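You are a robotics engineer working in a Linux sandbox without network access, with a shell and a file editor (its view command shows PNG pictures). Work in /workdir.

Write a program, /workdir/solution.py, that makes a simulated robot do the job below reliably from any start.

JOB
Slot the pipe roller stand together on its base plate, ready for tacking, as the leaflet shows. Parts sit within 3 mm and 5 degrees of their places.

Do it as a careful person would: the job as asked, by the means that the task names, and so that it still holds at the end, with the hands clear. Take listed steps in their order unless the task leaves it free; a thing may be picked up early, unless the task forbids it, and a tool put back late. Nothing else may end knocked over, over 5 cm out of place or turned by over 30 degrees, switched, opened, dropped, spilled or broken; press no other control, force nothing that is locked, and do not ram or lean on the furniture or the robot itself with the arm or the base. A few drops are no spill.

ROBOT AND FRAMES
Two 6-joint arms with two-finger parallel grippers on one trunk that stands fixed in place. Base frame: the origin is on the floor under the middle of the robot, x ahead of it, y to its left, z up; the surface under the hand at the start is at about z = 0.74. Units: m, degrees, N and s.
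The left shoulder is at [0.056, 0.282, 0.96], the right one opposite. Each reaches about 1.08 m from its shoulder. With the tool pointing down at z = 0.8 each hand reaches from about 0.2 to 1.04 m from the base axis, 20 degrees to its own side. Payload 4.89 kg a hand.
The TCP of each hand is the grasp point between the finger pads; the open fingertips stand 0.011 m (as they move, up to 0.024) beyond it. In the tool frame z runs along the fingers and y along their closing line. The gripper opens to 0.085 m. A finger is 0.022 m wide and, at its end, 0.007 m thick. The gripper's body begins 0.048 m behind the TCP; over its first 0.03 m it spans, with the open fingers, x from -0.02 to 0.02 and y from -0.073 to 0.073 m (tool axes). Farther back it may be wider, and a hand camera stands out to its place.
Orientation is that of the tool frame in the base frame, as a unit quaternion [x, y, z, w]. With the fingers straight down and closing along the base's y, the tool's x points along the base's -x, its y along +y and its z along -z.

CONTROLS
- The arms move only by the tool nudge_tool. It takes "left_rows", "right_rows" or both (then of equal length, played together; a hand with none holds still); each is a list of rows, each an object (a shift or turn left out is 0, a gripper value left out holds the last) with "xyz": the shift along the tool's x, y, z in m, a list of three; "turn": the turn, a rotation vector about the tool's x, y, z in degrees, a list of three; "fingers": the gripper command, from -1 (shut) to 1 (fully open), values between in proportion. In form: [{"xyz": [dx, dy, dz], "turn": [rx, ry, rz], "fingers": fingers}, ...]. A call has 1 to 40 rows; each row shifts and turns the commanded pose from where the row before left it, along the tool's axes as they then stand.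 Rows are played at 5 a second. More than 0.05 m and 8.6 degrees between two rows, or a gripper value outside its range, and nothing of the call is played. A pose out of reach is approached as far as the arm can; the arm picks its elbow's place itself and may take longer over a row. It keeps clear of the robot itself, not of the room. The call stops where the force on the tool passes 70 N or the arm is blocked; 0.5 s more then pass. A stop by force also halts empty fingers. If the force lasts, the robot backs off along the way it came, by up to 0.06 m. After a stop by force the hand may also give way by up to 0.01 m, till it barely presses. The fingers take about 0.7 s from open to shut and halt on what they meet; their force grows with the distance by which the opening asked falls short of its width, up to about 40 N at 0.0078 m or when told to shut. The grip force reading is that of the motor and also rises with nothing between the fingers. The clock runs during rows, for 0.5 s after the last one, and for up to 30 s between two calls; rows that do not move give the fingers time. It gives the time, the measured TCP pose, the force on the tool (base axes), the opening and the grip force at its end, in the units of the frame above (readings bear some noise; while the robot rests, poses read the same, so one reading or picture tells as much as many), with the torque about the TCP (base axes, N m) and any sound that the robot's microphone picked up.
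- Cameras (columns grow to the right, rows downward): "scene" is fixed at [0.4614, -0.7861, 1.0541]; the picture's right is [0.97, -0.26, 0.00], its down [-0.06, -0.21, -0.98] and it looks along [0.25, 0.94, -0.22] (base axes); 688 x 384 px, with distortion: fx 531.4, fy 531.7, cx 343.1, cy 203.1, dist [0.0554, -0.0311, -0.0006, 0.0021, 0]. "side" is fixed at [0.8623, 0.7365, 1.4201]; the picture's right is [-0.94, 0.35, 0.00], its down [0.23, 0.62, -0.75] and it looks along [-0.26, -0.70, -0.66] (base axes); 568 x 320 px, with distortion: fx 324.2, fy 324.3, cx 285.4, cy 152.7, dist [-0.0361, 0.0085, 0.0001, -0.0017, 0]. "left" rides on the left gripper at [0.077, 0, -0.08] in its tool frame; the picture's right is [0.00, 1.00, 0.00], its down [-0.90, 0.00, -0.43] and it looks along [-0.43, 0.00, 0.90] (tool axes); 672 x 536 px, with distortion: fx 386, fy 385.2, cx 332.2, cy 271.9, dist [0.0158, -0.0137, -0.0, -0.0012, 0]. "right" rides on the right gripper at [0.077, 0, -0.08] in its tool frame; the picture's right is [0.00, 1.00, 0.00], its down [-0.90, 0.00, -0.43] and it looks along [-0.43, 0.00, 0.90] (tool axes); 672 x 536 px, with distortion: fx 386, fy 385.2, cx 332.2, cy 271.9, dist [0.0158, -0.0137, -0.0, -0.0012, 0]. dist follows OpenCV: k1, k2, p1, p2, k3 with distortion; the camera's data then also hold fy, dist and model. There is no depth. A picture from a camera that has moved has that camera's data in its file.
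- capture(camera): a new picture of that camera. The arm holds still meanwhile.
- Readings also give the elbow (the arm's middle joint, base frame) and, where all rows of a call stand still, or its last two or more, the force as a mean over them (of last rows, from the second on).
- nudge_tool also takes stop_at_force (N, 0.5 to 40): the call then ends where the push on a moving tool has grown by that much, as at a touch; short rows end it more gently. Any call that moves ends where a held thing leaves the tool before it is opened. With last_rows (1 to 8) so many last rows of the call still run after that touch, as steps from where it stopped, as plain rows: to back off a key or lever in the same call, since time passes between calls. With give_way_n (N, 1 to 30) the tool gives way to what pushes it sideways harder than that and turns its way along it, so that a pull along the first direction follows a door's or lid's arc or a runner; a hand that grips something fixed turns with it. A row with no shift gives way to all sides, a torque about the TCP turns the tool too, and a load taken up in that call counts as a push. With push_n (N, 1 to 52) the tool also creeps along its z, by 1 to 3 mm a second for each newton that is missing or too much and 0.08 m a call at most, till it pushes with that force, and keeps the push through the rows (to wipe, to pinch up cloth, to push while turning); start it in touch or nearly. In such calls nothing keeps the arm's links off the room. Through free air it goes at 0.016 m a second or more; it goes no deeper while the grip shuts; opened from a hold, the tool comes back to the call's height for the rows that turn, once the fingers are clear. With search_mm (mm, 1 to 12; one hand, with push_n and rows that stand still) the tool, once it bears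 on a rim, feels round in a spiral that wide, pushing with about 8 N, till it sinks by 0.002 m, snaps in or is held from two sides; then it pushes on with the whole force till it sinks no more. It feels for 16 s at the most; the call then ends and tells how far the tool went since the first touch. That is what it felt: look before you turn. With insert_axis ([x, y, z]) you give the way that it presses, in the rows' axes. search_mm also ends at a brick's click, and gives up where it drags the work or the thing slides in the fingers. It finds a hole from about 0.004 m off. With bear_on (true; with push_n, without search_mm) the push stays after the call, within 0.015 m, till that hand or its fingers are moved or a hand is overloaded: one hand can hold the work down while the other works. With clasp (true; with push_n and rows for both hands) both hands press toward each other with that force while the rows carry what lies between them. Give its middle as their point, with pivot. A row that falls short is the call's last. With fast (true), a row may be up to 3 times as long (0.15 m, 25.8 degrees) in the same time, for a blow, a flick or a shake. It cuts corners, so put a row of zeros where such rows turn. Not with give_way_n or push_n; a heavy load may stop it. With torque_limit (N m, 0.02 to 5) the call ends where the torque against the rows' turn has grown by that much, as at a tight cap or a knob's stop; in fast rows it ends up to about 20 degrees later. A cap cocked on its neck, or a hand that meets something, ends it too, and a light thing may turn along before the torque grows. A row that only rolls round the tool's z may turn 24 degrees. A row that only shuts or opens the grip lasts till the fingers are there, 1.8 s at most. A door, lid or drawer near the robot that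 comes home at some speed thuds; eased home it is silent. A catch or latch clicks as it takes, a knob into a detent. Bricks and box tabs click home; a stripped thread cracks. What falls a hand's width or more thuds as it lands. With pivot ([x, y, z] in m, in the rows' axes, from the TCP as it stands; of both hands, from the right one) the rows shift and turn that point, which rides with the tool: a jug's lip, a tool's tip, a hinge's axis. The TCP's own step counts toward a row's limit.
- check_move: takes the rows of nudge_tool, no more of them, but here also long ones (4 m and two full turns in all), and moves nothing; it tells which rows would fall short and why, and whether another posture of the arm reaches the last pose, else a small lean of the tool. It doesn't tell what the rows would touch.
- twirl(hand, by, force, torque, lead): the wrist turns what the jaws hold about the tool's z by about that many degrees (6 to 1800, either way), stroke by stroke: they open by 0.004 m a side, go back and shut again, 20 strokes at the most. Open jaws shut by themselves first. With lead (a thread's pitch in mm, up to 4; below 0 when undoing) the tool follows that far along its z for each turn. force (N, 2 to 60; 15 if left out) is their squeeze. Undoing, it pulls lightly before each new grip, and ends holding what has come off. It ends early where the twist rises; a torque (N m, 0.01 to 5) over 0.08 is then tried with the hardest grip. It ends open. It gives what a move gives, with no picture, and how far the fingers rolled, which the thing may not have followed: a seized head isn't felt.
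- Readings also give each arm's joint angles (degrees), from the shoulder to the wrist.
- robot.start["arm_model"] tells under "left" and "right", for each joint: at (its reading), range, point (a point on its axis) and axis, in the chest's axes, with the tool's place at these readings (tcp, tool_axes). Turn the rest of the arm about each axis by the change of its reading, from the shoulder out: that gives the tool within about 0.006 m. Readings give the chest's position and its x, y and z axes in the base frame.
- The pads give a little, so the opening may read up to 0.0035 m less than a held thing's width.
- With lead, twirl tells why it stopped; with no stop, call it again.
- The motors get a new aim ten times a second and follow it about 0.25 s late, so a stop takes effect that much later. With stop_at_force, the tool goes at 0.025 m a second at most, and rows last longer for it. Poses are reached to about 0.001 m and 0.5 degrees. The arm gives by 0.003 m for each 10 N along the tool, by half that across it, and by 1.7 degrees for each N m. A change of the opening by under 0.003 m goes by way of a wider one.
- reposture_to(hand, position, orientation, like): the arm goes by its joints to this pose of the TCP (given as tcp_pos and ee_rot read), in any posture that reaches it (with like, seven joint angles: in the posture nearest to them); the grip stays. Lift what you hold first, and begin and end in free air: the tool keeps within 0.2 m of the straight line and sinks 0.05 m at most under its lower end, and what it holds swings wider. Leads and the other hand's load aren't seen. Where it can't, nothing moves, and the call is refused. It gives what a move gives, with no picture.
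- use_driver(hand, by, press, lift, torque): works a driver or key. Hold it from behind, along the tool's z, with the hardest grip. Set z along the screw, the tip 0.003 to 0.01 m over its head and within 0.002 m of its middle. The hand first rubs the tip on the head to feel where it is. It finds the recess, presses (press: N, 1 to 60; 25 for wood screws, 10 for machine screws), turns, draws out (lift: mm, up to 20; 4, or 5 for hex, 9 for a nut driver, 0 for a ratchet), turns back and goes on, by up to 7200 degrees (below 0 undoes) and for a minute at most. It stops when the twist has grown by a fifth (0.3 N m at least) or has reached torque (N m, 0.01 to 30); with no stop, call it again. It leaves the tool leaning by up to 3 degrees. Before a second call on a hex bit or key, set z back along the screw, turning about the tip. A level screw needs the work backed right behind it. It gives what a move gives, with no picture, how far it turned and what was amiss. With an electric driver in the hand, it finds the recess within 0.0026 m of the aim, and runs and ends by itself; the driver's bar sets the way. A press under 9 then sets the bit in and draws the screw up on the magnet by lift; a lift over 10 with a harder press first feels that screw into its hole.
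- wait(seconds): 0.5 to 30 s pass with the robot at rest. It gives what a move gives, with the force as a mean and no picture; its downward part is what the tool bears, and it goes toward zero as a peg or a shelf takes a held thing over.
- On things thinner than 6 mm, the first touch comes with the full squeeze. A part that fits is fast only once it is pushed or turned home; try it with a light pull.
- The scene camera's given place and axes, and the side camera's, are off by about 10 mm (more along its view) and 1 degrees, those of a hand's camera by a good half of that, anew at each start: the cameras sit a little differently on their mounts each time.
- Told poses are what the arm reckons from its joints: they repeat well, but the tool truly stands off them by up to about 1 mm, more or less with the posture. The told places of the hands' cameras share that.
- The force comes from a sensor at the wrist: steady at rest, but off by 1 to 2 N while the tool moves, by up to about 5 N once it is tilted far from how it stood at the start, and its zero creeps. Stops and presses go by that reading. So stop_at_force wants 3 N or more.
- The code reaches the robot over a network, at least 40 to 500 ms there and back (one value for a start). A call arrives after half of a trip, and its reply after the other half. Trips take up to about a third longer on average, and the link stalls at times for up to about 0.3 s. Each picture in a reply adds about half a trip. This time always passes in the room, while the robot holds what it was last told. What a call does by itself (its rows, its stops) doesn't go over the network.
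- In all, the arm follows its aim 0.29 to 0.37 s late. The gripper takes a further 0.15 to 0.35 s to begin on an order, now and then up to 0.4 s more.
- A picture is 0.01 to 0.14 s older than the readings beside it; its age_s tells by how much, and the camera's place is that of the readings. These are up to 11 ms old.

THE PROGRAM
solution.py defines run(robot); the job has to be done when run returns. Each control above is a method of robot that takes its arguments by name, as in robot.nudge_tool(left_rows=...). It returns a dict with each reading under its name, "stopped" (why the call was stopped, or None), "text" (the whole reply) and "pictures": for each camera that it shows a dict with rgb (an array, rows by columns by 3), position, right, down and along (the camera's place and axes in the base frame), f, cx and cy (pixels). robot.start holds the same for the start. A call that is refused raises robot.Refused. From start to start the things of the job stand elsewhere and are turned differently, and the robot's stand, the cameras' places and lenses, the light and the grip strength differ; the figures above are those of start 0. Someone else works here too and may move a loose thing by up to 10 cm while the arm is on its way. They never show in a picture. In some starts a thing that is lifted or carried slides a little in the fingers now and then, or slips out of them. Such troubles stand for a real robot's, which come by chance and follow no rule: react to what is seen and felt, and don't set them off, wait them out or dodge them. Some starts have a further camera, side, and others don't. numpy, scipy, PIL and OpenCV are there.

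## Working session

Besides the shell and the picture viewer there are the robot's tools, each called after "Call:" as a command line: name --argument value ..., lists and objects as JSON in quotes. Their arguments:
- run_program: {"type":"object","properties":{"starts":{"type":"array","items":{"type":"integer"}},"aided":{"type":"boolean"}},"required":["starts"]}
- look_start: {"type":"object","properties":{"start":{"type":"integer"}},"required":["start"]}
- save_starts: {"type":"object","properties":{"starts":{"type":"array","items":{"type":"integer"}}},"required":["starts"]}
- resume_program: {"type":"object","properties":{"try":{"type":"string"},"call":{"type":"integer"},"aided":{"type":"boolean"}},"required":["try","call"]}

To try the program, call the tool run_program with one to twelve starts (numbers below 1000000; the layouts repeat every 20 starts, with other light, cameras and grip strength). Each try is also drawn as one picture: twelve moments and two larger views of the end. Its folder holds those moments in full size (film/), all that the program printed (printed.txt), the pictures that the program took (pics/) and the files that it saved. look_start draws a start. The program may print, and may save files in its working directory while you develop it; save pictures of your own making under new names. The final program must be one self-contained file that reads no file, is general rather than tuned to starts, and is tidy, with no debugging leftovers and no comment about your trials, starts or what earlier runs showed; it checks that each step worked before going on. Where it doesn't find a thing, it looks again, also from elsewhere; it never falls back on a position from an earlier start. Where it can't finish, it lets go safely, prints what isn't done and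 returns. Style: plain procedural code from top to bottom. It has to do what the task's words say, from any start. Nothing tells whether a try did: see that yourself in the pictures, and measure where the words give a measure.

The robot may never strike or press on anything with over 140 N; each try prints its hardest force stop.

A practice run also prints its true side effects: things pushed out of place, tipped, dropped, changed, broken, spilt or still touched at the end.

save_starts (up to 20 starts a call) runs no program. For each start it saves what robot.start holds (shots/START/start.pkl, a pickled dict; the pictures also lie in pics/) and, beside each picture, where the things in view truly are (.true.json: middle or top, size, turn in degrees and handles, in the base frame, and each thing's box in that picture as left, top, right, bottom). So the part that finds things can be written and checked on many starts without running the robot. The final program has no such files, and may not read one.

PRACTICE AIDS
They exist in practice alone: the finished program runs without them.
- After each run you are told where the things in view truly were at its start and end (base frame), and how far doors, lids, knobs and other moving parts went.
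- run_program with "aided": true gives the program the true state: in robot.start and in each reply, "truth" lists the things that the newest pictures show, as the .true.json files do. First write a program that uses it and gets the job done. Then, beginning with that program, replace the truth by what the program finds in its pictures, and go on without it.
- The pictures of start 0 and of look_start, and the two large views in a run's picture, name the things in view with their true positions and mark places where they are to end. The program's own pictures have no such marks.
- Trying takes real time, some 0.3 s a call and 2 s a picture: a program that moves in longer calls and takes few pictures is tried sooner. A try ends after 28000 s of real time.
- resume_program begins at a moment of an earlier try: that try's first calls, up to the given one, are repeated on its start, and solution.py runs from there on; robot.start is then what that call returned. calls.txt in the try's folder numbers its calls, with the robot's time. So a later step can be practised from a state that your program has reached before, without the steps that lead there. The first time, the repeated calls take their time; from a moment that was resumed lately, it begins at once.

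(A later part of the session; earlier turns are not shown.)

```bash
cd /workdir/dev; cat p2_see.py p3_arm.py
```

```text
# ---------------------------------------------------------------- fitting shapes to pictures

def project(view, points):
    """Pixels of points in the base frame."""
    c = (points - view["camera"][:3, 3]) @ view["camera"][:3, :3]
    depth = np.maximum(c[..., 2], 0.01)
    x, y = np.clip(c[..., 0] / depth, -1.5, 1.5), np.clip(c[..., 1] / depth, -1.5, 1.5)
    fx, fy, cx, cy, k1, k2, p1, p2, k3 = view["lens"]
    r = np.minimum(x * x + y * y, 1.6)
    s = 1 + r * (k1 + r * (k2 + r * k3))
    return np.stack([fx * (x * s + 2 * p1 * x * y + p2 * (r + 2 * x * x)) + cx,
                     fy * (y * s + p1 * (r + 2 * y * y) + 2 * p2 * x * y) + cy], -1)


def hidden(eye, points, things):
    """Which points lie behind one of the things, given as (kind, pose), as seen from the eye."""
    blocked = np.zeros(len(points), bool)
    for kind, T in things:
        for solid in SHAPES[kind]:
            if "raster" not in solid:
                continue
            back = inv(T @ solid["frame"])
            start = apply(back, points)
            ray = apply(back, eye) - start
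            ray[np.abs(ray) < 1e-9] = 1e-9
            a, b = (solid["low"] - start) / ray, (solid["high"] - start) / ray
            near = np.maximum(np.minimum(a, b).max(1), 0)
            far = np.minimum(np.maximum(a, b).min(1), 1)
            hit = np.flatnonzero((near < far) & ~blocked)
            t = near[hit, None] + (far - near)[hit, None] * np.linspace(0.02, 0.98, 24)
            cell = (start[hit, None, :2] + t[..., None] * ray[hit, None, :2] - solid["low"][:2]) * 4 / MM
            cell = np.round(cell).astype(int)
            blocked[hit] = solid["raster"][cell[..., 1], cell[..., 0]].any(1)
    return blocked


def edges_from(eye, kind, T, others=()):
    """Points and tangents, in the part's frame, of those of its edges that can be seen from the eye."""
    points, tangents, outward = [], [], []
    for solid in SHAPES[kind]:
        if "axis" in solid:
            side = unit(np.cross(solid["tangents"], solid["axis"] - apply(inv(T), eye)))
            for sign in (-1, 1):
                points.append(solid["axis"] + sign * solid["radius"] * side)
                tangents.append(solid["tangents"])
                outward.append(sign * side)
        elif "points" in solid:
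            points.append(solid["points"])
            tangents.append(solid["tangents"])
            outward.append(solid["outward"])
    points, tangents, outward = np.vstack(points), np.vstack(tangents), np.vstack(outward)
    keep = ~hidden(eye, apply(T, points + 0.4 * MM * outward), [(kind, T)] + list(others))
    return points[keep], tangents[keep]


def visible_edges(view, kind, T, others=()):
    points, tangents = edges_from(view["camera"][:3, 3], kind, T, others)
    keep = in_view(view, apply(T, points)) if len(points) else []
    return points[keep], tangents[keep]


def lookup(image, pixels, outside=0):
    pixels = pixels.astype(np.float32)
    flat = pixels.reshape(len(pixels), -1, 2)
    values = cv2.remap(image, flat[..., 0], flat[..., 1], cv2.INTER_LINEAR, borderValue=outside)
    return values.reshape(pixels.shape[:-1] + image.shape[2:])


def in_view(view, points):
    return lookup(view["free"], project(view, points)) > 0.99


def picture_normals(view, points, tangents):
    pixels = project(view, points)
    along = unit(project(view, points + 0.2 * MM * tangents) - pixels)
    return pixels, along[:, ::-1] * [1, -1]


def edge_profiles(view, pixels, normals, reach):
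    """Edge strength along each normal, in half-pixel steps out to the reach."""
    offsets = np.arange(-2 * reach - 1, 2 * reach + 2) / 2
    along = normals[:, ::-1] * [1, -1]
    grid = (pixels[:, None, None] + offsets[None, :, None, None] * normals[:, None, None]
            + np.array([-1.2, 0, 1.2])[None, None, :, None] * along[:, None, None])
    values = lookup(view["image"], grid).mean(2)
    slope = np.linalg.norm(values[:, 2:] - values[:, :-2], axis=2)
    free = lookup(view["free"], grid[:, 1:-1, 1]) > 0.99
    return offsets[1:-1], slope * free / lookup(view["level"], pixels, 255)[:, None]


def nearest_edges(view, pixels, normals, width):
    """For each model point, the offset to the picture's likeliest edge and how clear that is."""
    offsets, strength = edge_profiles(view, pixels, normals, int(2.5 * width + 2))
    left, middle, right = strength[:, :-2], strength[:, 1:-1], strength[:, 2:]
    peak = (middle > left) & (middle >= right) & (left > 0) & (right > 0)
    clear = peak * middle ** 2 / (middle ** 2 + view["faint"] ** 2)
    rows = np.arange(len(pixels))
    best = (clear * middle ** 0.3 * np.exp(-0.5 * (offsets[1:-1] / width) ** 2)).argmax(1)
    left, middle, right = left[rows, best], middle[rows, best], right[rows, best]
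    fine = 0.25 * (right - left) / np.maximum(2 * middle - left - right, 1e-9)
    return offsets[1:-1][best] + np.clip(fine, -0.25, 0.25), clear[rows, best]


def refine(views, kind, T, doubt, others=(), widths=(4, 3, 2, 1.5, 1, 1), prior=None):
    """Fits a part's pose to its edges. doubt: how far it may lie from the prior, in its own axes.

    Returns the pose, the share of its edges that were found, and the fit's information matrix.
    """
    prior = T if prior is None else prior
    doubt = np.maximum(doubt, 1e-7)
    share, information = 0.0, np.zeros((6, 6))
    for k, width in enumerate(widths):
        if k % 2 == 0:
            edges = [visible_edges(view, kind, T, others) for view in views]
        rows, offsets, weights = [], [], []
        for view, (points, tangents) in zip(views, edges):
            if len(points) < 6:
                continue
            pixels, normals = picture_normals(view, apply(T, points), tangents @ T[:3, :3].T)
            offset, clear = nearest_edges(view, pixels, normals, width)
            moved = [project(view, apply(T @ from_vector(step), points)) for step in 1e-5 * np.eye(6)]
            rows.append(((np.array(moved) - pixels) * normals).sum(2).T / 1e-5)
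            offsets.append(offset)
            weights.append(clear)
        if not rows:
            break
        J, offset, clear = np.vstack(rows), np.concatenate(offsets), np.concatenate(weights)
        step = np.zeros(6)
        for _ in range(4):
            miss = offset - J @ step
            weight = clear / (1 + (miss / (0.7 * width)) ** 2) ** 2 / (1.5 * width) ** 2
            information = J.T @ (J * weight[:, None])
            step = np.linalg.solve(information + np.diag(doubt ** -2),
                                   J.T @ (weight * offset) - to_vector(inv(prior) @ T) / doubt ** 2)
        T = T @ from_vector(step)
        share = float(np.mean(clear * (np.abs(offset - J @ step) < 1.2)))
    return T, share, information


def edge_field(image, level, faint):
    """The direction of the picture's edges as doubled angles, of length 1 where an edge is clear."""
    gx, gy = cv2.Sobel(image, -1, 1, 0, scale=1 / 8), cv2.Sobel(image, -1, 0, 1, scale=1 / 8)
    xx, xy, yy = (gx * gx).sum(2), (gx * gy).sum(2), (gy * gy).sum(2)
    return np.dstack([xx - yy, 2 * xy]) / (xx + yy + (faint * level) ** 2)[..., None]


def shifts(x=(0,), y=(0,), z=(0,), rx=(0,), ry=(0,), rz=(0,)):
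    """All combinations of these shifts (mm) and turns (degrees), as poses."""
    return from_vector(np.stack(np.meshgrid(x, y, z, rx, ry, rz), -1).reshape(-1, 6) * spread(1, 1, 1, 1, 1, 1))


def match(view, points, tangents, poses, blur=0.8):
    """How well the picture's edges run along these model edges, for each pose of a stack."""
    field = cv2.GaussianBlur(view["field"] * view["free"][..., None], (0, 0), blur)
    ends = np.vstack([points, points + 0.2 * MM * tangents])
    scores = []
    for part in np.array_split(poses, len(poses) * len(ends) // 300000 + 1):
        pixels = project(view, ends @ part[:, :3, :3].transpose(0, 2, 1) + part[:, None, :3, 3])
        dx, dy = np.moveaxis(unit(pixels[:, len(points):] - pixels[:, :len(points)]), 2, 0)
        found = lookup(field, pixels[:, :len(points)])
        scores.append((found[..., 0] * (dy * dy - dx * dx) - found[..., 1] * 2 * dx * dy).mean(1))
    return np.concatenate(scores)


def locate(view, kind, T, steps, doubt, others=(), tries=3):
    """Fits a part that lies at T or some of the steps away from it. Returns its pose and the share of edges found."""
    points, tangents = visible_edges(view, kind, T, others)
    if len(points) < 12:
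        return T, 0.0
    sparse = slice(None, None, len(points) // 200 + 1)
    poses = T @ steps
    scores = match(view, points[sparse], tangents[sparse], poses)
    corners = project(view, points[::len(points) // 8] @ poses[:, :3, :3].transpose(0, 2, 1) + poses[:, None, :3, 3])
    fits = []
    for _ in range(tries):
        best = scores.argmax()
        fits.append(refine([view], kind, poses[best], doubt, others, (2.5, 2, 1.5, 1, 1, 1), T)[:2])
        scores[np.linalg.norm(corners - corners[best], axis=2).max(1) < 6] = -1
    return max(fits, key=lambda fit: fit[1])


# ---------------------------------------------------------------- the arms

HANDS = ("left", "right")
DOWN = pose(pitch=180)
FULL_OPENING = 0.085
cell = {}


def of_kind(kind):
    return [thing for thing in cell["things"] if thing["kind"] == kind]


def scenery(*left_out):
    """The kinds and poses of all known things but these."""
    return [(thing["kind"], thing["pose"]) for thing in cell["things"]
            if not any(thing is other for other in left_out)]


def tip_depth(opening):
    """How far the fingertips stand beyond the TCP at this opening."""
    return np.sqrt(0.057 ** 2 - (opening / 2 - 0.006) ** 2) - 0.0328


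def hand_blocks(opening):
    """The gripper as blocks in the tool frame, each as its least and greatest x, y and z."""
    half, tip = opening / 2 / MM, tip_depth(opening) / MM
    knuckle = 63 + 0.28 * half
    finger = [((-11, half, tip - 38), (11, half + 7, tip)),
              ((-8, half + 7, tip - 40), (8, half + 13.5, tip - 6)),
              ((-16, half + 1, tip - 50), (16, half + 33, tip - 40)),
              ((-20, 0.6 * half + 3, tip - 65), (20, (half + 36 + knuckle) / 2, tip - 50))]
    blocks = finger + [((a[0], -b[1], a[2]), (b[0], -a[1], b[2])) for a, b in finger]
    blocks += [((-20, -knuckle, -100), (20, knuckle, tip - 65)), ((-55, -20, -122), (-20, 20, -83)),
               ((-40, -40, -200), (40, 40, -100)), ((60, -20, -118), (100, 20, -80))]
    return np.array(blocks) * MM


def hand_points(opening):
    """Points over the outside of the gripper, in the tool frame."""
    points = []
    for k, (low, high) in enumerate(hand_blocks(opening)):
        spacing = 4.5 * MM if k in (0, 1, 4, 5) else 10 * MM
        axes = [np.linspace(a, b, int((b - a) / spacing) + 2) for a, b in zip(low, high)]
        grid = np.stack(np.meshgrid(*axes), -1).reshape(-1, 3)
        points.append(grid[((grid == low) | (grid == high)).any(1)])
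    return np.vstack(points)


def solve_arm(hand, targets):
    """Joint angles (degrees) for a stack of tool poses, and how much room each leaves to the arm's limits."""
    model = cell["robot"].start["arm_model"][hand]
    joints = [j for j, axis in enumerate(model["axis"]) if any(axis)]
    rest, limits = np.radians(model["at"])[joints], np.radians(model["range"])[joints]
    axes, points = unit(np.array(model["axis"])[joints]), np.array(model["point"])[joints]
    chest, home = np.eye(4), np.eye(4)
    chest[:3, :3] = np.transpose(cell["robot"].start["chest axes"])
    chest[:3, 3] = cell["robot"].start["chest position"]
    home[:3, :3], home[:3, 3] = np.transpose(model["tool_axes"]), model["tcp"]
    targets = inv(chest) @ np.reshape(targets, (-1, 4, 4))
    q = np.tile(rest, (len(targets), 1))
    turn = np.linalg.inv(home[:3, :3]) @ targets[:, :3, :3]
    q[:, -1] += np.arctan2(turn[:, 1, 0], turn[:, 0, 0]) * (axes[-1] @ home[:3, 2])
    for _ in range(24):
        T = np.tile(np.eye(4), (len(q), 1, 1))
        lines = []
        for j in range(len(joints)):
            lines.append((T[:, :3, :3] @ axes[j], T[:, :3, :3] @ points[j] + T[:, :3, 3]))
            screw = from_vector(np.c_[np.zeros((len(q), 3)), (q[:, j, None] - rest[j]) * axes[j]])
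            screw[:, :3, 3] = points[j] - screw[:, :3, :3] @ points[j]
            T = T @ screw
        T = T @ home
        twist = Rotation.from_matrix(targets[:, :3, :3] @ T[:, :3, :3].transpose(0, 2, 1)).as_rotvec()
        error = np.c_[targets[:, :3, 3] - T[:, :3, 3], twist]
        J = np.stack([np.c_[np.cross(axis, T[:, :3, 3] - point), axis] for axis, point in lines], 1)
        step = np.linalg.solve(J @ J.transpose(0, 2, 1) + 1e-4 * np.eye(6), J @ error[..., None])[..., 0]
        q += step / np.maximum(1, np.abs(step).max(1, keepdims=True) / 0.4)
        q[:, :-1] = np.clip(q[:, :-1], limits[:-1, 0] + 0.03, limits[:-1, 1])
    q[:, -1] = (q[:, -1] + np.pi) % (2 * np.pi) - np.pi
    room = np.degrees(np.minimum(q - limits[:, 0], limits[:, 1] - q))
    room[:, -1] = 5 * room[:, -1] + 10
    return np.degrees(q), np.where(np.linalg.norm(error, axis=1) < 1e-3, room.min(1), -1)


def within_reach(hand, T, room=22):
    """The pose, drawn in toward the shoulder as far as the arm needs and until in front of the leaflet."""
    inward = unit(np.r_[np.array(cell["robot"].start["arm_model"][hand]["point"][0][:2]) - T[:2, 3], 0])
    choices = np.array([pose(*(inward * shift)) @ T for shift in np.arange(0, 0.4, 0.01)])
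    good = solve_arm(hand, choices)[1] >= room
    for leaflet in of_kind("leaflet"):
        good &= apply(inv(leaflet["pose"]), choices[:, :3, 3])[:, 1] < -0.03
    return choices[good.argmax()]


def tool(hand):
    T = np.eye(4)
    T[:3, :3] = Rotation.from_quat(cell["reading"][hand + "_ee_rot"]).as_matrix()
    T[:3, 3] = cell["reading"][hand + "_tcp_pos"]
    return T


def opening_of(hand):
    return cell["reading"][hand + "_gripper_width"]


def play(hand, rows, aim, **options):
    """Plays rows that end at the aim and keeps track of the commanded pose. Tells why they stopped, if so."""
    for first in range(0, len(rows), 40):
        try:
            cell["reading"] = cell["robot"].nudge_tool(**{hand + "_rows": rows[first:first + 40]}, **options)
        except cell["robot"].Refused as refusal:
            cell["reading"] = dict(cell["reading"], stopped=f"refused: {refusal}")
        if cell["reading"]["stopped"]:
            break
    distance, angle = gap(aim, tool(hand))
    astray = cell["reading"]["stopped"] or distance > 1.5 * MM or angle > 0.8
    cell["aim"][hand] = aim @ from_vector(to_vector(inv(aim) @ tool(hand)) * (1 if astray else 0.25))
    return cell["reading"]["stopped"]


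def swing_and_yaw(T):
    """Splits a tool's orientation into its lean from straight down and its turn about the vertical."""
    axis = np.cross([0, 0, -1], T[:3, 2])
    swing = unit(axis) * np.arccos(np.clip(-T[2, 2], -1, 1))
    return swing, yaw_of(from_vector(np.r_[0, 0, 0, -swing]) @ T @ DOWN)


def move(hand, target, step=0.035, **options):
    """Moves the tool in a straight line, easing in and out, and rolls the way that the wrist allows."""
    start = cell["aim"][hand]
    (swing0, yaw0), (swing1, yaw1) = swing_and_yaw(start), swing_and_yaw(target)
    turn = (yaw1 - yaw0 + 180) % 360 - 180
    if abs(turn) > 20 or gap(start, target)[0] > 0.1:
        angles = solve_arm(hand, target)[0][0]
        now = cell["reading"][hand + "_joint angles"]
        wrist = (angles[-1] - now[-1] - angles[0] + now[0]) * (1 if hand == "left" else -1)
        turn += 360 * round((wrist - turn) / 360)
    shift = target[:3, 3] - start[:3, 3]
    count = max(np.linalg.norm(shift) / step, (abs(turn) + np.degrees(np.linalg.norm(swing1 - swing0))) / 8)
    pace = np.ones(int(count) + 1)
    if not options:
        pace = np.r_[0.3, 0.7, pace[1:], 0.6, 0.3, 0.1, 0] if count > 0.5 else np.r_[1, 0]
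    rows, before = [], start
    for s in np.cumsum(pace) / pace.sum():
        T = from_vector(np.r_[start[:3, 3] + s * shift, swing0 + s * (swing1 - swing0)])
        T = T @ pose(yaw=yaw0 + s * turn) @ DOWN
        row = to_vector(inv(before) @ T)
        rows.append({"xyz": row[:3].tolist(), "turn": np.degrees(row[3:]).tolist()})
        before = T
    return play(hand, rows, target, **options)


def set_fingers(hand, opening):
    rows = [{"fingers": float(np.clip(2 * opening / FULL_OPENING - 1, -1, 1))}]
    play(hand, rows, cell["aim"][hand])
    return opening_of(hand)


def at_height(T, z):
    return raised(T, z - T[2, 3])


def travel(hand, target):
    """Sends the other hand out of the way, then crosses to the target. Tells why it stopped, if so."""
    other = HANDS[hand == "left"]
    if not cell["parked"][other]:
        park(other)
    cell["parked"][hand] = False
    return cross(hand, target)


def cross(hand, target):
    """Goes up until clear of the parts, across, and down to the target."""
    start, safe = cell["aim"][hand], cell["table"] + 0.17
    distance, angle = gap(at_height(start, 0), at_height(target, 0))
    way = [within_reach(hand, at_height(T, safe), 12) for T in (start, target)
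           if T[2, 3] < safe - 0.01 and (distance > 0.015 or angle > 10)]
    for T in way + [target]:
        if move(hand, T):
            return cell["reading"]["stopped"]


def park(hand):
    """Takes a hand out of the other's way."""
    cross(hand, pose(0.45, 0.5 if hand == "left" else -0.5, cell["table"] + 0.28) @ DOWN)
    cell["parked"][hand] = True


# ---------------------------------------------------------------- the hand cameras

def camera_of(picture):
    T = np.eye(4)
    T[:3, :3] = Rotation.from_matrix(np.c_[picture["right"], picture["down"], picture["along"]]).as_matrix()
    T[:3, 3] = picture["position"]
    return T


def make_view(hand, picture, T, opening):
    """A hand camera's picture with its tool pose, ready for fitting."""
    image = cv2.GaussianBlur(picture["rgb"].astype(np.float32), (0, 0), 0.7)
    view = {"hand": hand, "tool": T, "opening": opening, "image": image, "faint": 0.06,
            "lens": [picture["f"], picture.get("fy", picture["f"]), picture["cx"], picture["cy"],
                     *picture.get("dist", np.zeros(5))],
            "level": cv2.GaussianBlur(image.mean(2), (0, 0), 5) + 12}
    view["field"] = edge_field(image, view["level"], view["faint"])
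    place_camera(view)
    return view


def place_camera(view):
    """Sets a view's camera from the best known mount, and masks the fingers out."""
    hand = view["hand"]
    view["camera"] = view["tool"] @ cell["mount"][hand]
    margin = (0.7 if cell["calibrated"][hand] else 9) * MM
    free = np.zeros(view["level"].shape, np.uint8)
    free[3:-3, 3:-3] = 1
    for low, high in hand_blocks(view["opening"])[:9]:
        low = np.maximum(low - margin, [-1, -1, -0.075])
        corners = np.stack(np.meshgrid(*zip(low, high + margin)), -1).reshape(-1, 3)
        pixels = project(view, apply(view["tool"], corners))
        cv2.fillConvexPoly(free, cv2.convexHull(pixels.round().astype(np.int32)), 0)
    view["free"] = free.astype(np.float32)


def look(hand):
    picture = cell["robot"].capture(camera=hand)["pictures"][hand]
    return make_view(hand, picture, tool(hand), opening_of(hand))


def begin(robot):
    cell.clear()
    cell.update(robot=robot, reading=robot.start, table=0.74, things=[])
    cell["aim"] = {hand: tool(hand) for hand in HANDS}
    cell["mount"] = {hand: inv(tool(hand)) @ camera_of(robot.start["pictures"][hand]) for hand in HANDS}
    cell["calibrated"] = dict.fromkeys(HANDS, False)
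    cell["parked"] = dict.fromkeys(HANDS, False)
```

```bash
cd /workdir/dev; cat p4_find.py
```

```text
# ---------------------------------------------------------------- finding things

MAP_STEP = 0.0025
MAP_X, MAP_Y = 0.22 + MAP_STEP * np.arange(384), -0.72 + MAP_STEP * np.arange(576)

# How far a thing may lie from where it is expected: standing as it should, or lying anyhow.
STANDING = {"plate": spread(6, 6, 0.7, 0.15, 0.15, 3), "nut": spread(6, 6, 0.7, 1, 1, 30),
            "cheek": spread(6, 6, 0.2, 1, 0.2, 3), "web": spread(6, 6, 0.2, 1, 0.2, 3),
            "roller": spread(6, 6, 0.4, 0, 0.5, 3), "handle": spread(6, 6, 0.4, 1.5, 0.5, 3)}
ANYHOW = spread(2, 2, 2, 8, 8, 8)
# How a nut can rest: in a hole, upright, tipped, on its side, upside down. Its lean, and its hexagon's middle (mm).
NUT_RESTS = ((0, 5.5), (0, 9.5), (46, 10.6), (90, 9.5), (180, 5.5))
NUT_MIDDLE = pose(z=5.5 * MM)
HOLDERS = {"cheek": "rack", "web": "rack", "roller": "board", "handle": "board"}


def viewpoint(hand, point, distance, yaw=0, pitch=0, roll=0):
    """The tool pose from which the hand's camera has a point in the part of its picture that the fingers leave free."""
    turn = pose(yaw=yaw, pitch=pitch, roll=roll) @ DOWN
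    aimed = apply(turn @ cell["mount"][hand], np.array([0, -0.15, 1]) * distance)
    return within_reach(hand, pose(*(point - aimed)) @ turn)


def look_over_table(variant):
    """Pictures of the whole table from high above; each variant takes them from other places."""
    views = []
    for hand, side in zip(HANDS, (1, -1)):
        y, yaw, height = ((0.22, 0, 0.38), (0.1, -40, 0.33), (0.36, 35, 0.33))[variant % 3]
        for x, pitch in ((0.48, 0), (0.64, -8), (0.78, -20)):
            T = pose(x, side * (y + 0.04) - 0.04, cell["table"] + height, pitch=pitch) @ pose(yaw=side * yaw) @ DOWN
            travel(hand, within_reach(hand, T))
            views.append(look(hand))
    return views


def scan(views, kind, T, turns, count=6):
    """Shifts and turns a flat thing, at pose T over the base's origin, over the table. Returns its likeliest poses."""
    ground = np.stack(np.broadcast_arrays(MAP_X[:, None], MAP_Y, T[2, 3]), -1)
    field, seen = 0, 0
    for view in views:
        pixels = project(view, ground)
        free = cv2.erode(lookup(view["free"], pixels), np.ones((3, 3)))
        edges = edge_field(lookup(view["image"], pixels), lookup(view["level"], pixels, 255), view["faint"])
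        field, seen = field + edges * free[..., None], seen + free
    field = cv2.GaussianBlur(field / np.maximum(seen, 1)[..., None], (0, 0), 1.2)
    spectrum = fft2((field[..., 0] - 1j * field[..., 1]).astype(np.complex64))
    points, tangents = edges_from([0, 0, 20], kind, T)
    scores = []
    for turn in turns:
        U = pose(yaw=turn) @ T
        cells, along = np.round(apply(U, points)[:, :2] / MAP_STEP).astype(int), tangents @ U[:3, :3].T
        kernel = np.zeros(spectrum.shape, np.complex64)
        kernel[tuple(-cells.T)] = (along[:, 0] - 1j * along[:, 1]) ** 2
        scores.append(ifft2(spectrum * fft2(kernel)).real / np.abs(kernel).sum())
    best, which = np.max(scores, 0), np.argmax(scores, 0)
    poses = []
    for _ in range(count):
        i, j = np.unravel_index(best.argmax(), best.shape)
        poses.append(pose(MAP_X[i], MAP_Y[j], 0, turns[which[i, j]]) @ T)
        best[max(i - 6, 0):i + 7, max(j - 6, 0):j + 7] = -1
    return poses


def best_view(views, kind, T):
    """The view that shows most of a thing."""
    return max(views, key=lambda view: len(visible_edges(view, kind, T)[0])
               / np.linalg.norm(view["camera"][:3, 3] - T[:3, 3]) ** 0.5)


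def find_flat(views, kind, top):
    """Finds the plate, the rack or the board by its outline. Returns the pose and the share of its edges found."""
    span, fits = np.arange(-8, 8.1, 2), []
    for T in scan(views, kind, pose(z=cell["table"] + top), np.arange(-90, 90, 2)):
        if all(gap(T, U)[0] > 0.1 for other, U in scenery() if other in ("plate", "rack", "board") and other != kind):
            fits.append(locate(best_view(views, kind, T), kind, T, shifts(x=span, y=span, rz=(-2, -1, 0, 1, 2)),
                               spread(10, 10, 4, 0.7, 0.7, 3), scenery(*of_kind(kind)), 1))
    return max(fits, key=lambda fit: fit[1], default=(None, 0))


def note(kind, T):
    cell["things"].append({"kind": kind, "pose": T})


def forget(things):
    cell["things"] = [thing for thing in cell["things"] if not any(thing is other for other in things)]


def plate_pose():
    return of_kind("plate")[0]["pose"]


def on_plate(part):
    return (np.abs(apply(inv(plate_pose()), part["pose"][:3, 3])[:2]) < SHAPES["plate"][0]["high"][:2]).all()


def set_pose(thing, T):
    """Notes where a thing is; the parts that sit on the plate go with it."""
    thing["pose"] = T
    for part in cell["things"]:
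        if "seat" in part:
            part["pose"] = plate_pose() @ part["seat"]


def find_base(kind, views):
    """Finds the plate, the rack or the board, from elsewhere if these views don't show it."""
    top = {"plate": 8, "rack": 10, "board": 12}[kind] * MM
    for variant in range(1, 5):
        T, share = find_flat(views, kind, top)
        if share > (0.6 if kind == "plate" else 0.45):
            break
        views = look_over_table(variant)
    else:
        return False
    T = pose(*T[:2, 3], cell["table"] + top, yaw_of(T))
    if of_kind(kind):
        before = of_kind(kind)[0]
        set_pose(before, min((T, T @ pose(yaw=180)), key=lambda U: gap(U, before["pose"])[1]))
    else:
        note(kind, T)
    return True


def find_leaflet(views):
    """Finds the leaflet, which the hands have to keep clear of."""
    places = pose(z=cell["table"]) @ shifts(x=np.arange(650, 1200, 7), y=np.arange(-400, 500, 14),
                                            rz=np.arange(-116, -63, 2))
    points, tangents = edges_from([0, -0.3, 0.5], "leaflet", np.eye(4))
    scores = sum(match(view, points[::7], tangents[::7], places, 3) for view in views)
    T, share, _ = refine(views, "leaflet", places[scores.argmax()], spread(15, 15, 0.3, 0.1, 0.1, 3), (),
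                         (8, 6, 4, 3, 2, 2))
    forget(of_kind("leaflet"))
    note("leaflet", T)
    return share


def calibrate(hand):
    """Finds how the camera truly sits on the hand, from several views of the plate."""
    plate, told, sightings = of_kind("plate")[0], cell["mount"][hand], []
    span, loose = np.arange(-16, 16.1, 2), spread(10, 10, 10, 2, 2, 3)
    for angles in ((0, 0, 0), (0, 20, 0), (-60, 0, 15), (-120, 0, 0), (0, -15, 0), (60, 0, -15), (120, 0, 0)):
        travel(hand, viewpoint(hand, plate_pose()[:3, 3], 0.26, *angles))
        view = look(hand)
        steps = shifts(x=span, y=span, z=(-8, -4, 0, 4, 8), rz=(-2, -1, 0, 1, 2))
        T = locate(view, "plate", plate_pose(), steps, loose, scenery(plate))[0]
        T, share, _ = refine([view], "plate", T, loose, scenery(plate), (3, 2, 1.5, 1, 1, 1))
        if share < 0.6:
            continue
        sightings.append((view["tool"], inv(view["camera"]) @ T))
        level = pose(*T[:2, 3], cell["table"] + 8 * MM, yaw_of(T))

        def misfit(v):
            mount, place = told @ from_vector(v[:6]), level @ from_vector(v[6:])
            errors = [to_vector(inv(at) @ place @ inv(seen) @ inv(mount)) / spread(0.3, 0.3, 0.3, 0.1, 0.1, 0.1)
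                      for at, seen in sightings]
            return np.r_[np.ravel(errors), v / np.r_[spread(6, 6, 6, 0.7, 0.7, 0.7), spread(50, 50, 1, 0.1, 0.1, 20)]]

        v = least_squares(misfit, np.zeros(12), x_scale=MM).x
        cell["mount"][hand] = told @ from_vector(v[:6])
        set_pose(plate, level @ from_vector(v[6:]))
    cell["calibrated"][hand] = len(sightings) >= 5 and np.abs(misfit(v)).max() < 6
    if not cell["calibrated"][hand]:
        cell["mount"][hand] = told
    return cell["calibrated"][hand]


def nearer_hand(point):
    return HANDS[bool(point[1] < 0)]


def find_in_holder(kind, variant):
    """Finds the parts of a kind that stand in the rack or on the board."""
    name = HOLDERS[kind]
    holder = of_kind(name)[0]
    hand = nearer_hand(holder["pose"][:3, 3])
    yaw, pitch = ((0, -18), (35, -12), (-35, -5))[variant % 3]
    travel(hand, viewpoint(hand, holder["pose"][:3, 3] + [0, 0, 0.02], 0.29, yaw, pitch))
    view = look(hand)
    span = np.arange(-8, 8.1, 2)
    T, share = locate(view, name, holder["pose"], shifts(x=span, y=span, rz=(-2, -1, 0, 1, 2)),
                      spread(8, 8, 0.1, 0.05, 0.05, 3), scenery(holder))
    if share > 0.4:
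        holder["pose"] = T
    span = np.arange(-100, 100.1, 1.5)
    if name == "rack":
        layouts = [shifts(x=np.arange(-18, 18.1, 1.5), y=span, z=[6.5], rz=(-1, 0, 1))]
    else:
        layouts = [shifts(x=span, y=span, z=[25 if kind == "roller" else 0], rz=[turn]) for turn in (0, 90)]
    poses, scores = holder["pose"] @ np.vstack(layouts), []
    for layout in layouts:
        middle = holder["pose"] @ pose(z=layout[0, 2, 3], yaw=yaw_of(layout[0]))
        points, tangents = edges_from(view["camera"][:3, 3], kind, middle, [(name, holder["pose"])])
        sparse = slice(None, None, len(points) // 120 + 1)
        scores.append(match(view, points[sparse], tangents[sparse], holder["pose"] @ layout, 1.2))
    scores, span = np.concatenate(scores), np.arange(-2, 2.1, 1)
    for _ in range(8):
        for other, U in scenery():
            if other in PARTS and other != "nut":
                scores[np.linalg.norm(poses[:, :2, 3] - U[:2, 3], axis=1) < 0.027] = -1
        if len(of_kind(kind)) >= len(PARTS[kind]["seats"]):
            break
        best = poses[scores.argmax()]
        T, share = locate(view, kind, best, shifts(x=span, y=span, rz=span), STANDING[kind], scenery(), 1)
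        scores[np.linalg.norm(poses[:, :2, 3] - best[:2, 3], axis=1) < 0.008] = -1
        if share > 0.55:
            note(kind, T)


def ground_under(point):
    """The height of whatever a small thing would stand on here."""
    tops = [T[2, 3] for kind, T in scenery() if kind in ("plate", "rack", "board")
            and (np.abs(apply(inv(T), point)[:2]) < SHAPES[kind][0]["high"][:2]).all()]
    return max(tops, default=cell["table"])


def point_under(view, pixel, z):
    """The point at a height that a pixel shows."""
    fx, fy, cx, cy = view["lens"][:4]
    ray = cv2.undistortPoints(np.float32([[pixel]]), np.array([[fx, 0, cx], [0, fy, cy], [0, 0, 1]]),
                              np.array(view["lens"][4:], float))[0, 0]
    eye, ray = view["camera"][:3, 3], view["camera"][:3, :3] @ np.r_[ray, 1]
    return eye + ray * (z - eye[2]) / min(ray[2], -0.05)


def copper_spots(view):
    """The middles of the nut-sized spots in a view that are redder than the table or glint, and are no known thing."""
    image, free, eye = view["image"], view["free"] > 0, view["camera"][:3, 3]
    grey, redness = image.mean(2), np.log((image[..., 0] + 8) / (image[..., 1] + 8))
    table = free & (view["level"] > np.median(view["level"][free]))
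    redness -= np.median(redness[table])
    glint = grey > np.maximum(1.35 * cv2.medianBlur(grey.astype(np.uint8), 41), np.median(grey[table]))
    spots = []
    for mask in (redness > 0.2, redness > 0.32, redness > 0.45, glint | (redness > 0.2)):
        mask = cv2.morphologyEx((mask & free).astype(np.uint8), cv2.MORPH_OPEN, np.ones((2, 2)))
        for left, top, width, height, area in cv2.connectedComponentsWithStats(mask)[2][1:]:
            pixel = left + width / 2 - 1, top + height / 2 - 1
            spot = point_under(view, pixel, cell["table"] + 8 * MM)
            spot = point_under(view, pixel, ground_under(spot) + 8 * MM)
            size = (spot - eye) @ view["camera"][:3, 2] / view["lens"][0] / MM
            if (area * size ** 2 > 70 and 12 < max(width, height) * size < 42
                    and MAP_X[0] < spot[0] < MAP_X[-1] and MAP_Y[0] < spot[1] < MAP_Y[-1]
                    and not hidden(eye, spot[None], scenery())[0]
                    and all(np.linalg.norm(spot - other) > 0.006 for other in spots)):
                spots.append(spot)
    return spots


def fit_nut(views, spot):
    """Fits a nut that lies about here, in whichever way. Returns its pose and the share of edges found."""
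    span, ground = np.arange(-7.5, 7.6, 1.5), pose(*spot[:2], ground_under(spot))
    steps, guesses = ground @ shifts(x=span, y=span, rz=(-7, 0, 7)), []
    for lean, height in NUT_RESTS:
        for yaw in range(0, 360 if lean % 180 else 60, 20):
            rest = pose(z=height * MM, yaw=yaw, roll=lean) @ inv(NUT_MIDDLE)
            edges = [visible_edges(view, "nut", ground @ rest, scenery()) for view in views]
            scores = sum((match(view, points[::2], tangents[::2], steps @ rest, 1.2)
                          for view, (points, tangents) in zip(views, edges) if len(points) > 40), np.zeros(len(steps)))
            guesses.append((scores.max(), steps[scores.argmax()] @ rest))
    guesses.sort(key=lambda guess: -guess[0])
    fits = [refine(views, "nut", T, ANYHOW, scenery(), (2.5, 2, 1.5, 1, 1, 1))[:2] for _, T in guesses[:8]]
    T, share = max(fits, key=lambda fit: fit[1])
    if lean_of(T) < 8:
        height = min((0, 4 * MM), key=lambda height: abs(ground_under(T[:3, 3]) + height - T[2, 3]))
        T = pose(*T[:2, 3], ground_under(T[:3, 3]) + height, yaw_of(T))
    return T, share


def inspect_nut(spot):
    """Looks closely, from two sides, at what may be a nut. Notes it and tells if it is one."""
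    hand, views = nearer_hand(spot), []
    for yaw in (-55, 55):
        travel(hand, viewpoint(hand, spot, 0.22, yaw))
        views.append(look(hand))
    T, share = fit_nut(views, spot)
    found = share > 0.6 and all(gap(T, nut["pose"])[0] > 0.012 for nut in of_kind("nut"))
    if found:
        note("nut", T)
    return found


def find_nuts(views):
    """Inspects the spots in these views that look most like nuts, until all nuts are known."""
    fits, span = [], np.arange(-4.5, 4.6, 1.5)
    for view in views:
        for spot in copper_spots(view):
            T = pose(*spot[:2], ground_under(spot) + 4 * MM)
            fits.append(locate(view, "nut", T, shifts(x=span, y=span, rz=np.arange(-24, 31, 6)),
                               STANDING["nut"], scenery(), 2))
    done = [nut["pose"] for nut in of_kind("nut")]
    for T, share in sorted(fits, key=lambda fit: -fit[1]):
        if share > 0.4 and len(of_kind("nut")) < len(NUT_HOLES) and all(gap(T, U)[0] > 0.016 for U in done):
            inspect_nut(T[:3, 3])
            done.append(T)


def survey():
    """Finds the plate, the leaflet and the holders, sets up both hand cameras and finds the parts."""
    views = look_over_table(0)
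    if not find_base("plate", views):
        return False
    find_leaflet(views)
    for hand in HANDS:
        if not (calibrate(hand) or find_base("plate", look_over_table(1)) and calibrate(hand)):
            return False
    for view in views:
        place_camera(view)
    find_leaflet(views)
    if not (find_base("board", views) and find_base("rack", views)):
        return False
    for kind in HOLDERS:
        find_in_holder(kind, 0)
    find_nuts(views)
    return True


def find_again(kind, variant):
    """Looks over the table once more for the plate and for the parts of a kind that are missing."""
    views = look_over_table(variant)
    find_base("plate", views)
    if kind == "nut":
        find_nuts(views)
    elif find_base(HOLDERS[kind], views):
        forget([part for part in of_kind(kind) if not on_plate(part)])
        find_in_holder(kind, variant)
```

```bash
cd /workdir/dev; cat p5_plan.py p6_job.py
```

```text
# ---------------------------------------------------------------- choosing grips

# In the leaflet's order. seats: on the plate. turn: the yaw after which a part looks the same.
# width, approach, release: openings of the fingers. tips: their height on the part.
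# clear: the height over its seat at which the part touches nothing. All in mm and degrees.
PARTS = {
    "nut": {"seats": [(x, y, 0, 90) for x, y in NUT_HOLES], "turn": 60,
            "width": 19, "approach": 29, "release": 28, "tips": 1.5, "clear": 12},
    "cheek": {"seats": [(0, -28, 0, 0), (0, 28, 0, 0)], "turn": 180,
              "width": 5, "approach": 22, "release": 16, "tips": 18, "clear": 15},
    "web": {"seats": [(0, 0, 0, 90), (-80, 0, 0, 90), (80, 0, 0, 90)], "turn": 180,
            "width": 5, "approach": 22, "release": 16, "tips": 16, "clear": 50},
    "roller": {"seats": [(-48, 0, 55, 90), (48, 0, 55, 90)], "turn": 180,
               "width": 50, "approach": 66, "release": 58, "tips": -9, "clear": 45},
    "handle": {"seats": [(-122, 0, 0, 90), (122, 0, 0, 90)], "turn": 180,
               "width": 10, "approach": 28, "release": 22, "tips": 37, "clear": 15},
}
HOVER = 0.07


def seats_of(kind):
    return [pose(x * MM, y * MM, z * MM, yaw) for x, y, z, yaw in PARTS[kind]["seats"]]


def turns_by(angle):
    return shifts(rz=np.arange(0, 360, angle))


def grips_of(kind):
    """Tool poses in the part's frame, and how awkward each is."""
    sizes = PARTS[kind]
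    grips, costs = [], []
    for tilt in range(-40, 41, 10):
        for roll in (-12, 0, 12) if kind in ("roller", "handle") else (0,):
            slope = np.sin(np.radians(tilt))
            if kind == "nut":
                middle, beyond = pose(-8 * MM * slope, 0, (sizes["tips"] + 11 * abs(slope)) * MM), 0
            else:
                level = {"roller": 0, "handle": 55}.get(kind, 28)
                middle, beyond = pose(z=level * MM), (level - sizes["tips"]) * MM
            back = tip_depth(sizes["width"] * MM) - beyond
            grips.append(middle @ pose(pitch=tilt, roll=roll) @ pose(z=back) @ DOWN)
            costs.append((tilt / 20) ** 2 + abs(roll) / 8)
    return np.array(grips), np.array(costs)


def makeshift_grips():
    """Grips on a nut from all round, also shallow ones, and how awkward each is."""
    grips, costs = [], []
    for tilt in range(-180, 180, 9):
        for side in (-4, 0, 4):
            for beyond in (-1.5, 0, 2, 4):
                back = tip_depth(PARTS["nut"]["width"] * MM) - beyond * MM
                grips.append(NUT_MIDDLE @ pose(pitch=tilt) @ pose(x=side * MM, z=back) @ DOWN)
                costs.append((4 - beyond) ** 2 / 5 + abs(side) / 4)
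    return np.array(grips), np.array(costs)


def clearance(points, things):
    """For each row of points, how near it comes to the table or to one of the things."""
    nearest = np.minimum(points[..., 2] - cell["table"], 0.02)
    for kind, T in things:
        for solid in SHAPES[kind]:
            if "raster" not in solid:
                continue
            if "distance" not in solid:
                outside = 1 - np.pad(solid["raster"], 100)
                solid["distance"] = cv2.distanceTransform(outside, cv2.DIST_L2, 5) * MM / 4
            local = apply(inv(T @ solid["frame"]), points)
            near = ((local > solid["low"] - 0.02) & (local < solid["high"] + 0.02)).all(-1)
            local = local[near]
            column, row = np.round((local[:, :2] - solid["low"][:2]) * 4 / MM + 100).astype(int).T
            above = np.maximum(0, np.maximum(local[:, 2] - solid["high"][2], solid["low"][2] - local[:, 2]))
            nearest[near] = np.minimum(nearest[near], np.hypot(solid["distance"][row, column], above))
    return nearest.min(-1)


def access(hand, grips, places, opening, obstacles):
    """The cost of bringing the open hand down to each of the grips on a part at each of the places."""
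    tools = (places[None] @ grips[:, None]).reshape(-1, 4, 4)
    obstacles = [(kind, T) for kind, T in obstacles if gap(T, places[0])[0] < (0.25 if kind in PARTS else 0.45)]
    cost, outside = np.full(len(tools), np.inf), hand_points(opening * MM)
    from_above = np.flatnonzero((tools[:, 2, 2] < -0.57) & (np.abs(tools[:, 2, 1]) < 0.28))
    for first in range(0, len(from_above), 200):
        some = from_above[first:first + 200]
        T = tools[some]
        room = solve_arm(hand, np.r_[T, raised(T, HOVER)])[1].reshape(2, -1).min(0)
        some, T, room = some[room > 8], T[room > 8], room[room > 8]
        space = clearance(outside @ T[:, :3, :3].transpose(0, 2, 1) + T[:, None, :3, 3], obstacles) / MM
        cost[some] = (np.where(space > 0.8, np.maximum(6 - space, 0) ** 2 / 10, np.inf)
                      + (np.maximum(45 - room, 0) / 18) ** 2 + 0.2 * T[:, 0, 0] + 2 * (1 + T[:, 2, 2]))
    return cost.reshape(len(grips), len(places))


def routes(part, grips, awkward, turns, targets):
    """For each target, a stack of places on the plate, the best way to take the part to one of them."""
    sizes, obstacles = PARTS[part["kind"]], scenery(part)
    best = [{"cost": np.inf} for _ in targets]
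    for hand in HANDS:
        here = access(hand, grips, part["pose"] @ turns, sizes["approach"], obstacles) + awkward[:, None]
        usable = np.isfinite(here).any(1)
        for route, places in zip(best, targets if usable.any() else ()):
            there = access(hand, grips[usable], plate_pose() @ places, sizes["release"], obstacles)
            there += [lean_of(place) / 6 for place in places]
            cost = here[usable].min(1) + there.min(1)
            g = cost.argmin()
            if cost[g] < route["cost"]:
                route.update(cost=cost[g], hand=hand, grip=grips[usable][g],
                             turn=turns[here[usable][g].argmin()], place=places[there[g].argmin()])
    return best


def loose_parts(kind):
    return [part for part in of_kind(kind) if "seat" not in part]


def next_transfer(kind):
    """The loose part to take to a seat next and its route, chosen so that the other parts keep a seat in reach."""
    parts, seats, turns = loose_parts(kind), seats_of(kind), turns_by(PARTS[kind]["turn"])
    cost, table = np.full((len(parts), len(seats)), 99.0), {}
    for i, part in enumerate(parts):
        others = [inv(plate_pose()) @ other["pose"] for other in of_kind(kind) if other is not part]
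        free = [j for j, seat in enumerate(seats) if all(gap(seat, T)[0] > 0.025 for T in others)]
        for j, route in zip(free, routes(part, *grips_of(kind), turns, [seats[j] @ turns for j in free])):
            cost[i, j], table[i, j] = min(route["cost"], 99), route
    pairs = [pair for pair in zip(*linear_sum_assignment(cost)) if cost[pair] < 99]
    if not pairs:
        return None, None
    i, j = min(pairs, key=lambda pair: (not on_plate(parts[pair[0]]), cost[pair]))
    return parts[i], table[i, j]


def next_detour():
    """A nut that is tipped or hard to get at, and a route that sets it down on the plate, as upright as can be."""
    leans = (0, -15, 15, -46, 46, -90, 90, -110, 110)
    for nut in sorted(loose_parts("nut"), key=on_plate, reverse=True):
        for x in (0, -80, 80):
            places = np.array([pose(x * MM, 0, 12 * MM, yaw, lean) @ inv(NUT_MIDDLE)
                               for yaw in range(0, 360, 45) for lean in leans])
            if all(gap(plate_pose() @ places[0], T)[0] > 0.04 for kind, T in scenery(nut) if kind == "nut"):
                route = routes(nut, *makeshift_grips(), turns_by(30), [places])[0]
                if np.isfinite(route["cost"]):
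                    return nut, route
    return None, None


# ---------------------------------------------------------------- the job

# How far a part may have slid in the fingers.
HELD = {"nut": spread(3, 0.3, 3, 0.5, 5, 1), "cheek": spread(4, 0.3, 4, 0.2, 4, 0.2),
        "web": spread(4, 0.3, 4, 0.2, 4, 0.2), "roller": spread(4, 0.5, 4, 0, 4, 0.5),
        "handle": spread(4, 1.5, 4, 2, 4, 0.5)}
# The share of a thing's edges that a picture has to show.
SEEN = {"plate": 0.55, "nut": 0.55, "cheek": 0.45, "web": 0.45, "roller": 0.45, "handle": 0.42}


def sight(view, thing):
    """Fits a thing that stands about where it was last seen, and tells whether it is there."""
    kind, span = thing["kind"], np.arange(-6, 6.1, 1.2)
    turns = np.arange(-24, 31, 6) if kind == "nut" else np.arange(-3, 3.1, 0.75)
    steps, doubt = shifts(x=span, y=span, rz=turns), STANDING[kind]
    if kind in ("cheek", "web"):  # seen edge-on, they show little of where they stand along their length
        steps, doubt = shifts(y=span, rz=turns), doubt * [0.05, 1, 1, 1, 1, 1]
    elif lean_of(thing["pose"]) > 8 and kind == "nut":
        steps, doubt = shifts(x=span / 2, y=span / 2, z=span / 2), ANYHOW / 4
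    T, share = locate(view, kind, thing["pose"], steps, doubt, scenery(thing))
    if share > SEEN[kind]:
        set_pose(thing, T)
    return share > SEEN[kind]


def sight_held(view, kind, held):
    """The pose in the tool frame of a part that may have slid in the fingers from where it was gripped."""
    expected = view["tool"] @ held
    steps = shifts(x=np.arange(-8, 8.1, 1), z=np.arange(-12, 3.1, 1), ry=np.arange(-10, 10.1, 1))
    slid, slid_share = locate(view, kind, expected, steps, HELD[kind])
    T, share = locate(view, kind, expected, shifts(x=np.arange(-2, 2.1, 0.5)), HELD[kind] * [0.4, 1, 0.03, 1, 0.05, 1])
    distance, angle = gap(T, slid)
    if (distance > 2.2 * MM or angle > 2) and slid_share > share + 0.02:
        T, share = slid, slid_share
    return inv(view["tool"]) @ T if share > SEEN[kind] else held


def holds(hand, kind):
    return -2.5 < opening_of(hand) / MM - PARTS[kind]["width"] < 3.5


def let_go(hand, kind):
    set_fingers(hand, PARTS[kind]["release"] * MM)
    move(hand, raised(cell["aim"][hand], HOVER), step=0.02)


def pick(part, route):
    """Takes hold of a part and lifts it, and tells whether it is in the fingers."""
    hand, kind, grip = route["hand"], part["kind"], route["turn"] @ route["grip"]
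    set_fingers(hand, PARTS[kind]["approach"] * MM)
    if travel(hand, raised(part["pose"] @ grip, HOVER)) or not sight(look(hand), part):
        return False
    route["origin"] = part["pose"] @ grip
    move(hand, raised(route["origin"], 0.04))
    if any(not move(hand, route["origin"], step=0.004, stop_at_force=7) for _ in range(2)):
        set_fingers(hand, 0)
        if holds(hand, kind):
            move(hand, raised(cell["aim"][hand], HOVER), step=0.012)
            return holds(hand, kind)
        set_fingers(hand, PARTS[kind]["approach"] * MM)
    move(hand, raised(cell["aim"][hand], HOVER))
    return False


def lower(hand, goal):
    """Goes gently down until it touches, at most a little past the goal. Returns how far it stays above that."""
    move(hand, raised(goal, -3 * MM), step=0.0015, stop_at_force=8)
    return tool(hand)[2, 3] - goal[2, 3]


def feel_home(hand, width):
    """Presses the held part down and lets the tool feel round for the opening."""
    downward = tool(hand)[:3, :3].T @ [0, 0, -1]
    play(hand, [{"xyz": [0, 0, 0]}] * 2, cell["aim"][hand], push_n=15, search_mm=width, insert_axis=downward.tolist())


def set_down(hand, kind, goal):
    """Takes the held part to where the tool is at the goal, and lets go once it rests."""
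    travel(hand, raised(goal, HOVER))
    if holds(hand, kind):
        move(hand, raised(goal, 0.03))
        if lower(hand, goal) > 4 * MM and kind in HOLDERS:
            feel_home(hand, 4)
        let_go(hand, kind)


def place(part, route):
    """Lowers the held part into its seat and lets go once it is down. Tells whether it did."""
    hand, kind, plate = route["hand"], part["kind"], of_kind("plate")[0]
    gripped, clear = inv(route["grip"]), PARTS[kind]["clear"] * MM
    for attempt in range(4):
        travel(hand, raised(plate_pose() @ route["place"] @ route["grip"], 0.085))
        for _ in range(2):
            if not holds(hand, kind):
                return False
            view = look(hand)
            held = sight_held(view, kind, gripped)
            part["pose"] = view["tool"] @ held
            if not sight(view, plate):
                find_base("plate", look_over_table(attempt))
                break
            goal = plate_pose() @ route["place"] @ inv(held)
            move(hand, raised(goal, clear))
        else:
            unslid = (plate_pose() @ route["place"] @ route["grip"])[2, 3]
            if holds(hand, kind) and lower(hand, at_height(goal, min(goal[2, 3], unslid))) > 1.5 * MM:
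                feel_home(hand, 2.5 + attempt / 2)
            if holds(hand, kind) and tool(hand)[2, 3] < max(goal[2, 3], unslid) + 1.5 * MM:
                let_go(hand, kind)
                part["pose"] = plate_pose() @ route["place"]
                return True
            move(hand, at_height(cell["aim"][hand], goal[2, 3] + clear + 0.01), step=0.01)
    return False


def review(hand, part):
    """Looks from two sides at a part that was just put in, and marks it as seated if it is. Tells whether it's there."""
    kind, plate, seat = part["kind"], of_kind("plate")[0], inv(plate_pose()) @ part["pose"]
    views, span = [], np.arange(-6, 6.1, 1.2)
    for yaw in (-45, 45):
        travel(hand, viewpoint(hand, part["pose"][:3, 3] + [0, 0, 0.01], 0.26, yaw, -22))
        view = look(hand)
        T, share = locate(view, "plate", plate_pose(), shifts(x=span, y=span, rz=(-2, -1, 0, 1, 2)),
                          spread(6, 6, 1, 0.3, 0.3, 3), scenery(plate))
        if share > SEEN["plate"]:
            view["camera"] = plate_pose() @ inv(T) @ view["camera"]
            views.append(view)
    doubt = spread(3, 3, 3, 0 if kind == "roller" else 4, 4, 8)
    fits = [refine(views, kind, raised(part["pose"], z * MM), doubt, scenery(part), (3, 2, 1.5, 1, 1, 1))[:2]
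            for z in (0, 3.5, 7)]
    part["pose"], share = max(fits, key=lambda fit: fit[1])
    distance, angle = gap(part["pose"], plate_pose() @ seat)
    if share > SEEN[kind] and distance < 2.5 * MM and angle < 4:
        part["seat"] = inv(plate_pose()) @ part["pose"]
    return share > SEEN[kind]


def advance(kind):
    """Moves one loose part of a kind to its seat, or a nut to a better place. Tells whether that went as planned."""
    part, route = next_transfer(kind)
    detour = part is None and kind == "nut"
    if detour:
        part, route = next_detour()
    if part is None:
        forget([part for part in loose_parts(kind) if kind == "nut"])
        return False
    if pick(part, route):
        if detour:
            set_down(route["hand"], kind, plate_pose() @ route["place"] @ route["grip"])
            forget([part])
            return inspect_nut((plate_pose() @ route["place"] @ NUT_MIDDLE)[:3, 3])
        if place(part, route) and review(route["hand"], part):
            return True
        if holds(route["hand"], kind):
            set_down(route["hand"], kind, route["origin"])
    forget([part])
    return False


def missing(kind):
    return len(PARTS[kind]["seats"]) - len(of_kind(kind)) + len(loose_parts(kind))


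def fit_all(kind):
    """Seats all parts of a kind, looking for them again whenever a step fails. Tells whether they are all in."""
    setbacks = 0
    for _ in range(missing(kind) + 12):
        if missing(kind) and not advance(kind):
            setbacks += 1
            find_again(kind, setbacks)
    return not missing(kind)


def run(robot):
    begin(robot)
    if survey():
        for kind in PARTS:
            if not fit_all(kind):
                break
    for hand in HANDS:
        park(hand)
    for kind in PARTS:
        if missing(kind):
            print(f"Not done: {missing(kind)} of the {kind}s not seated")
```

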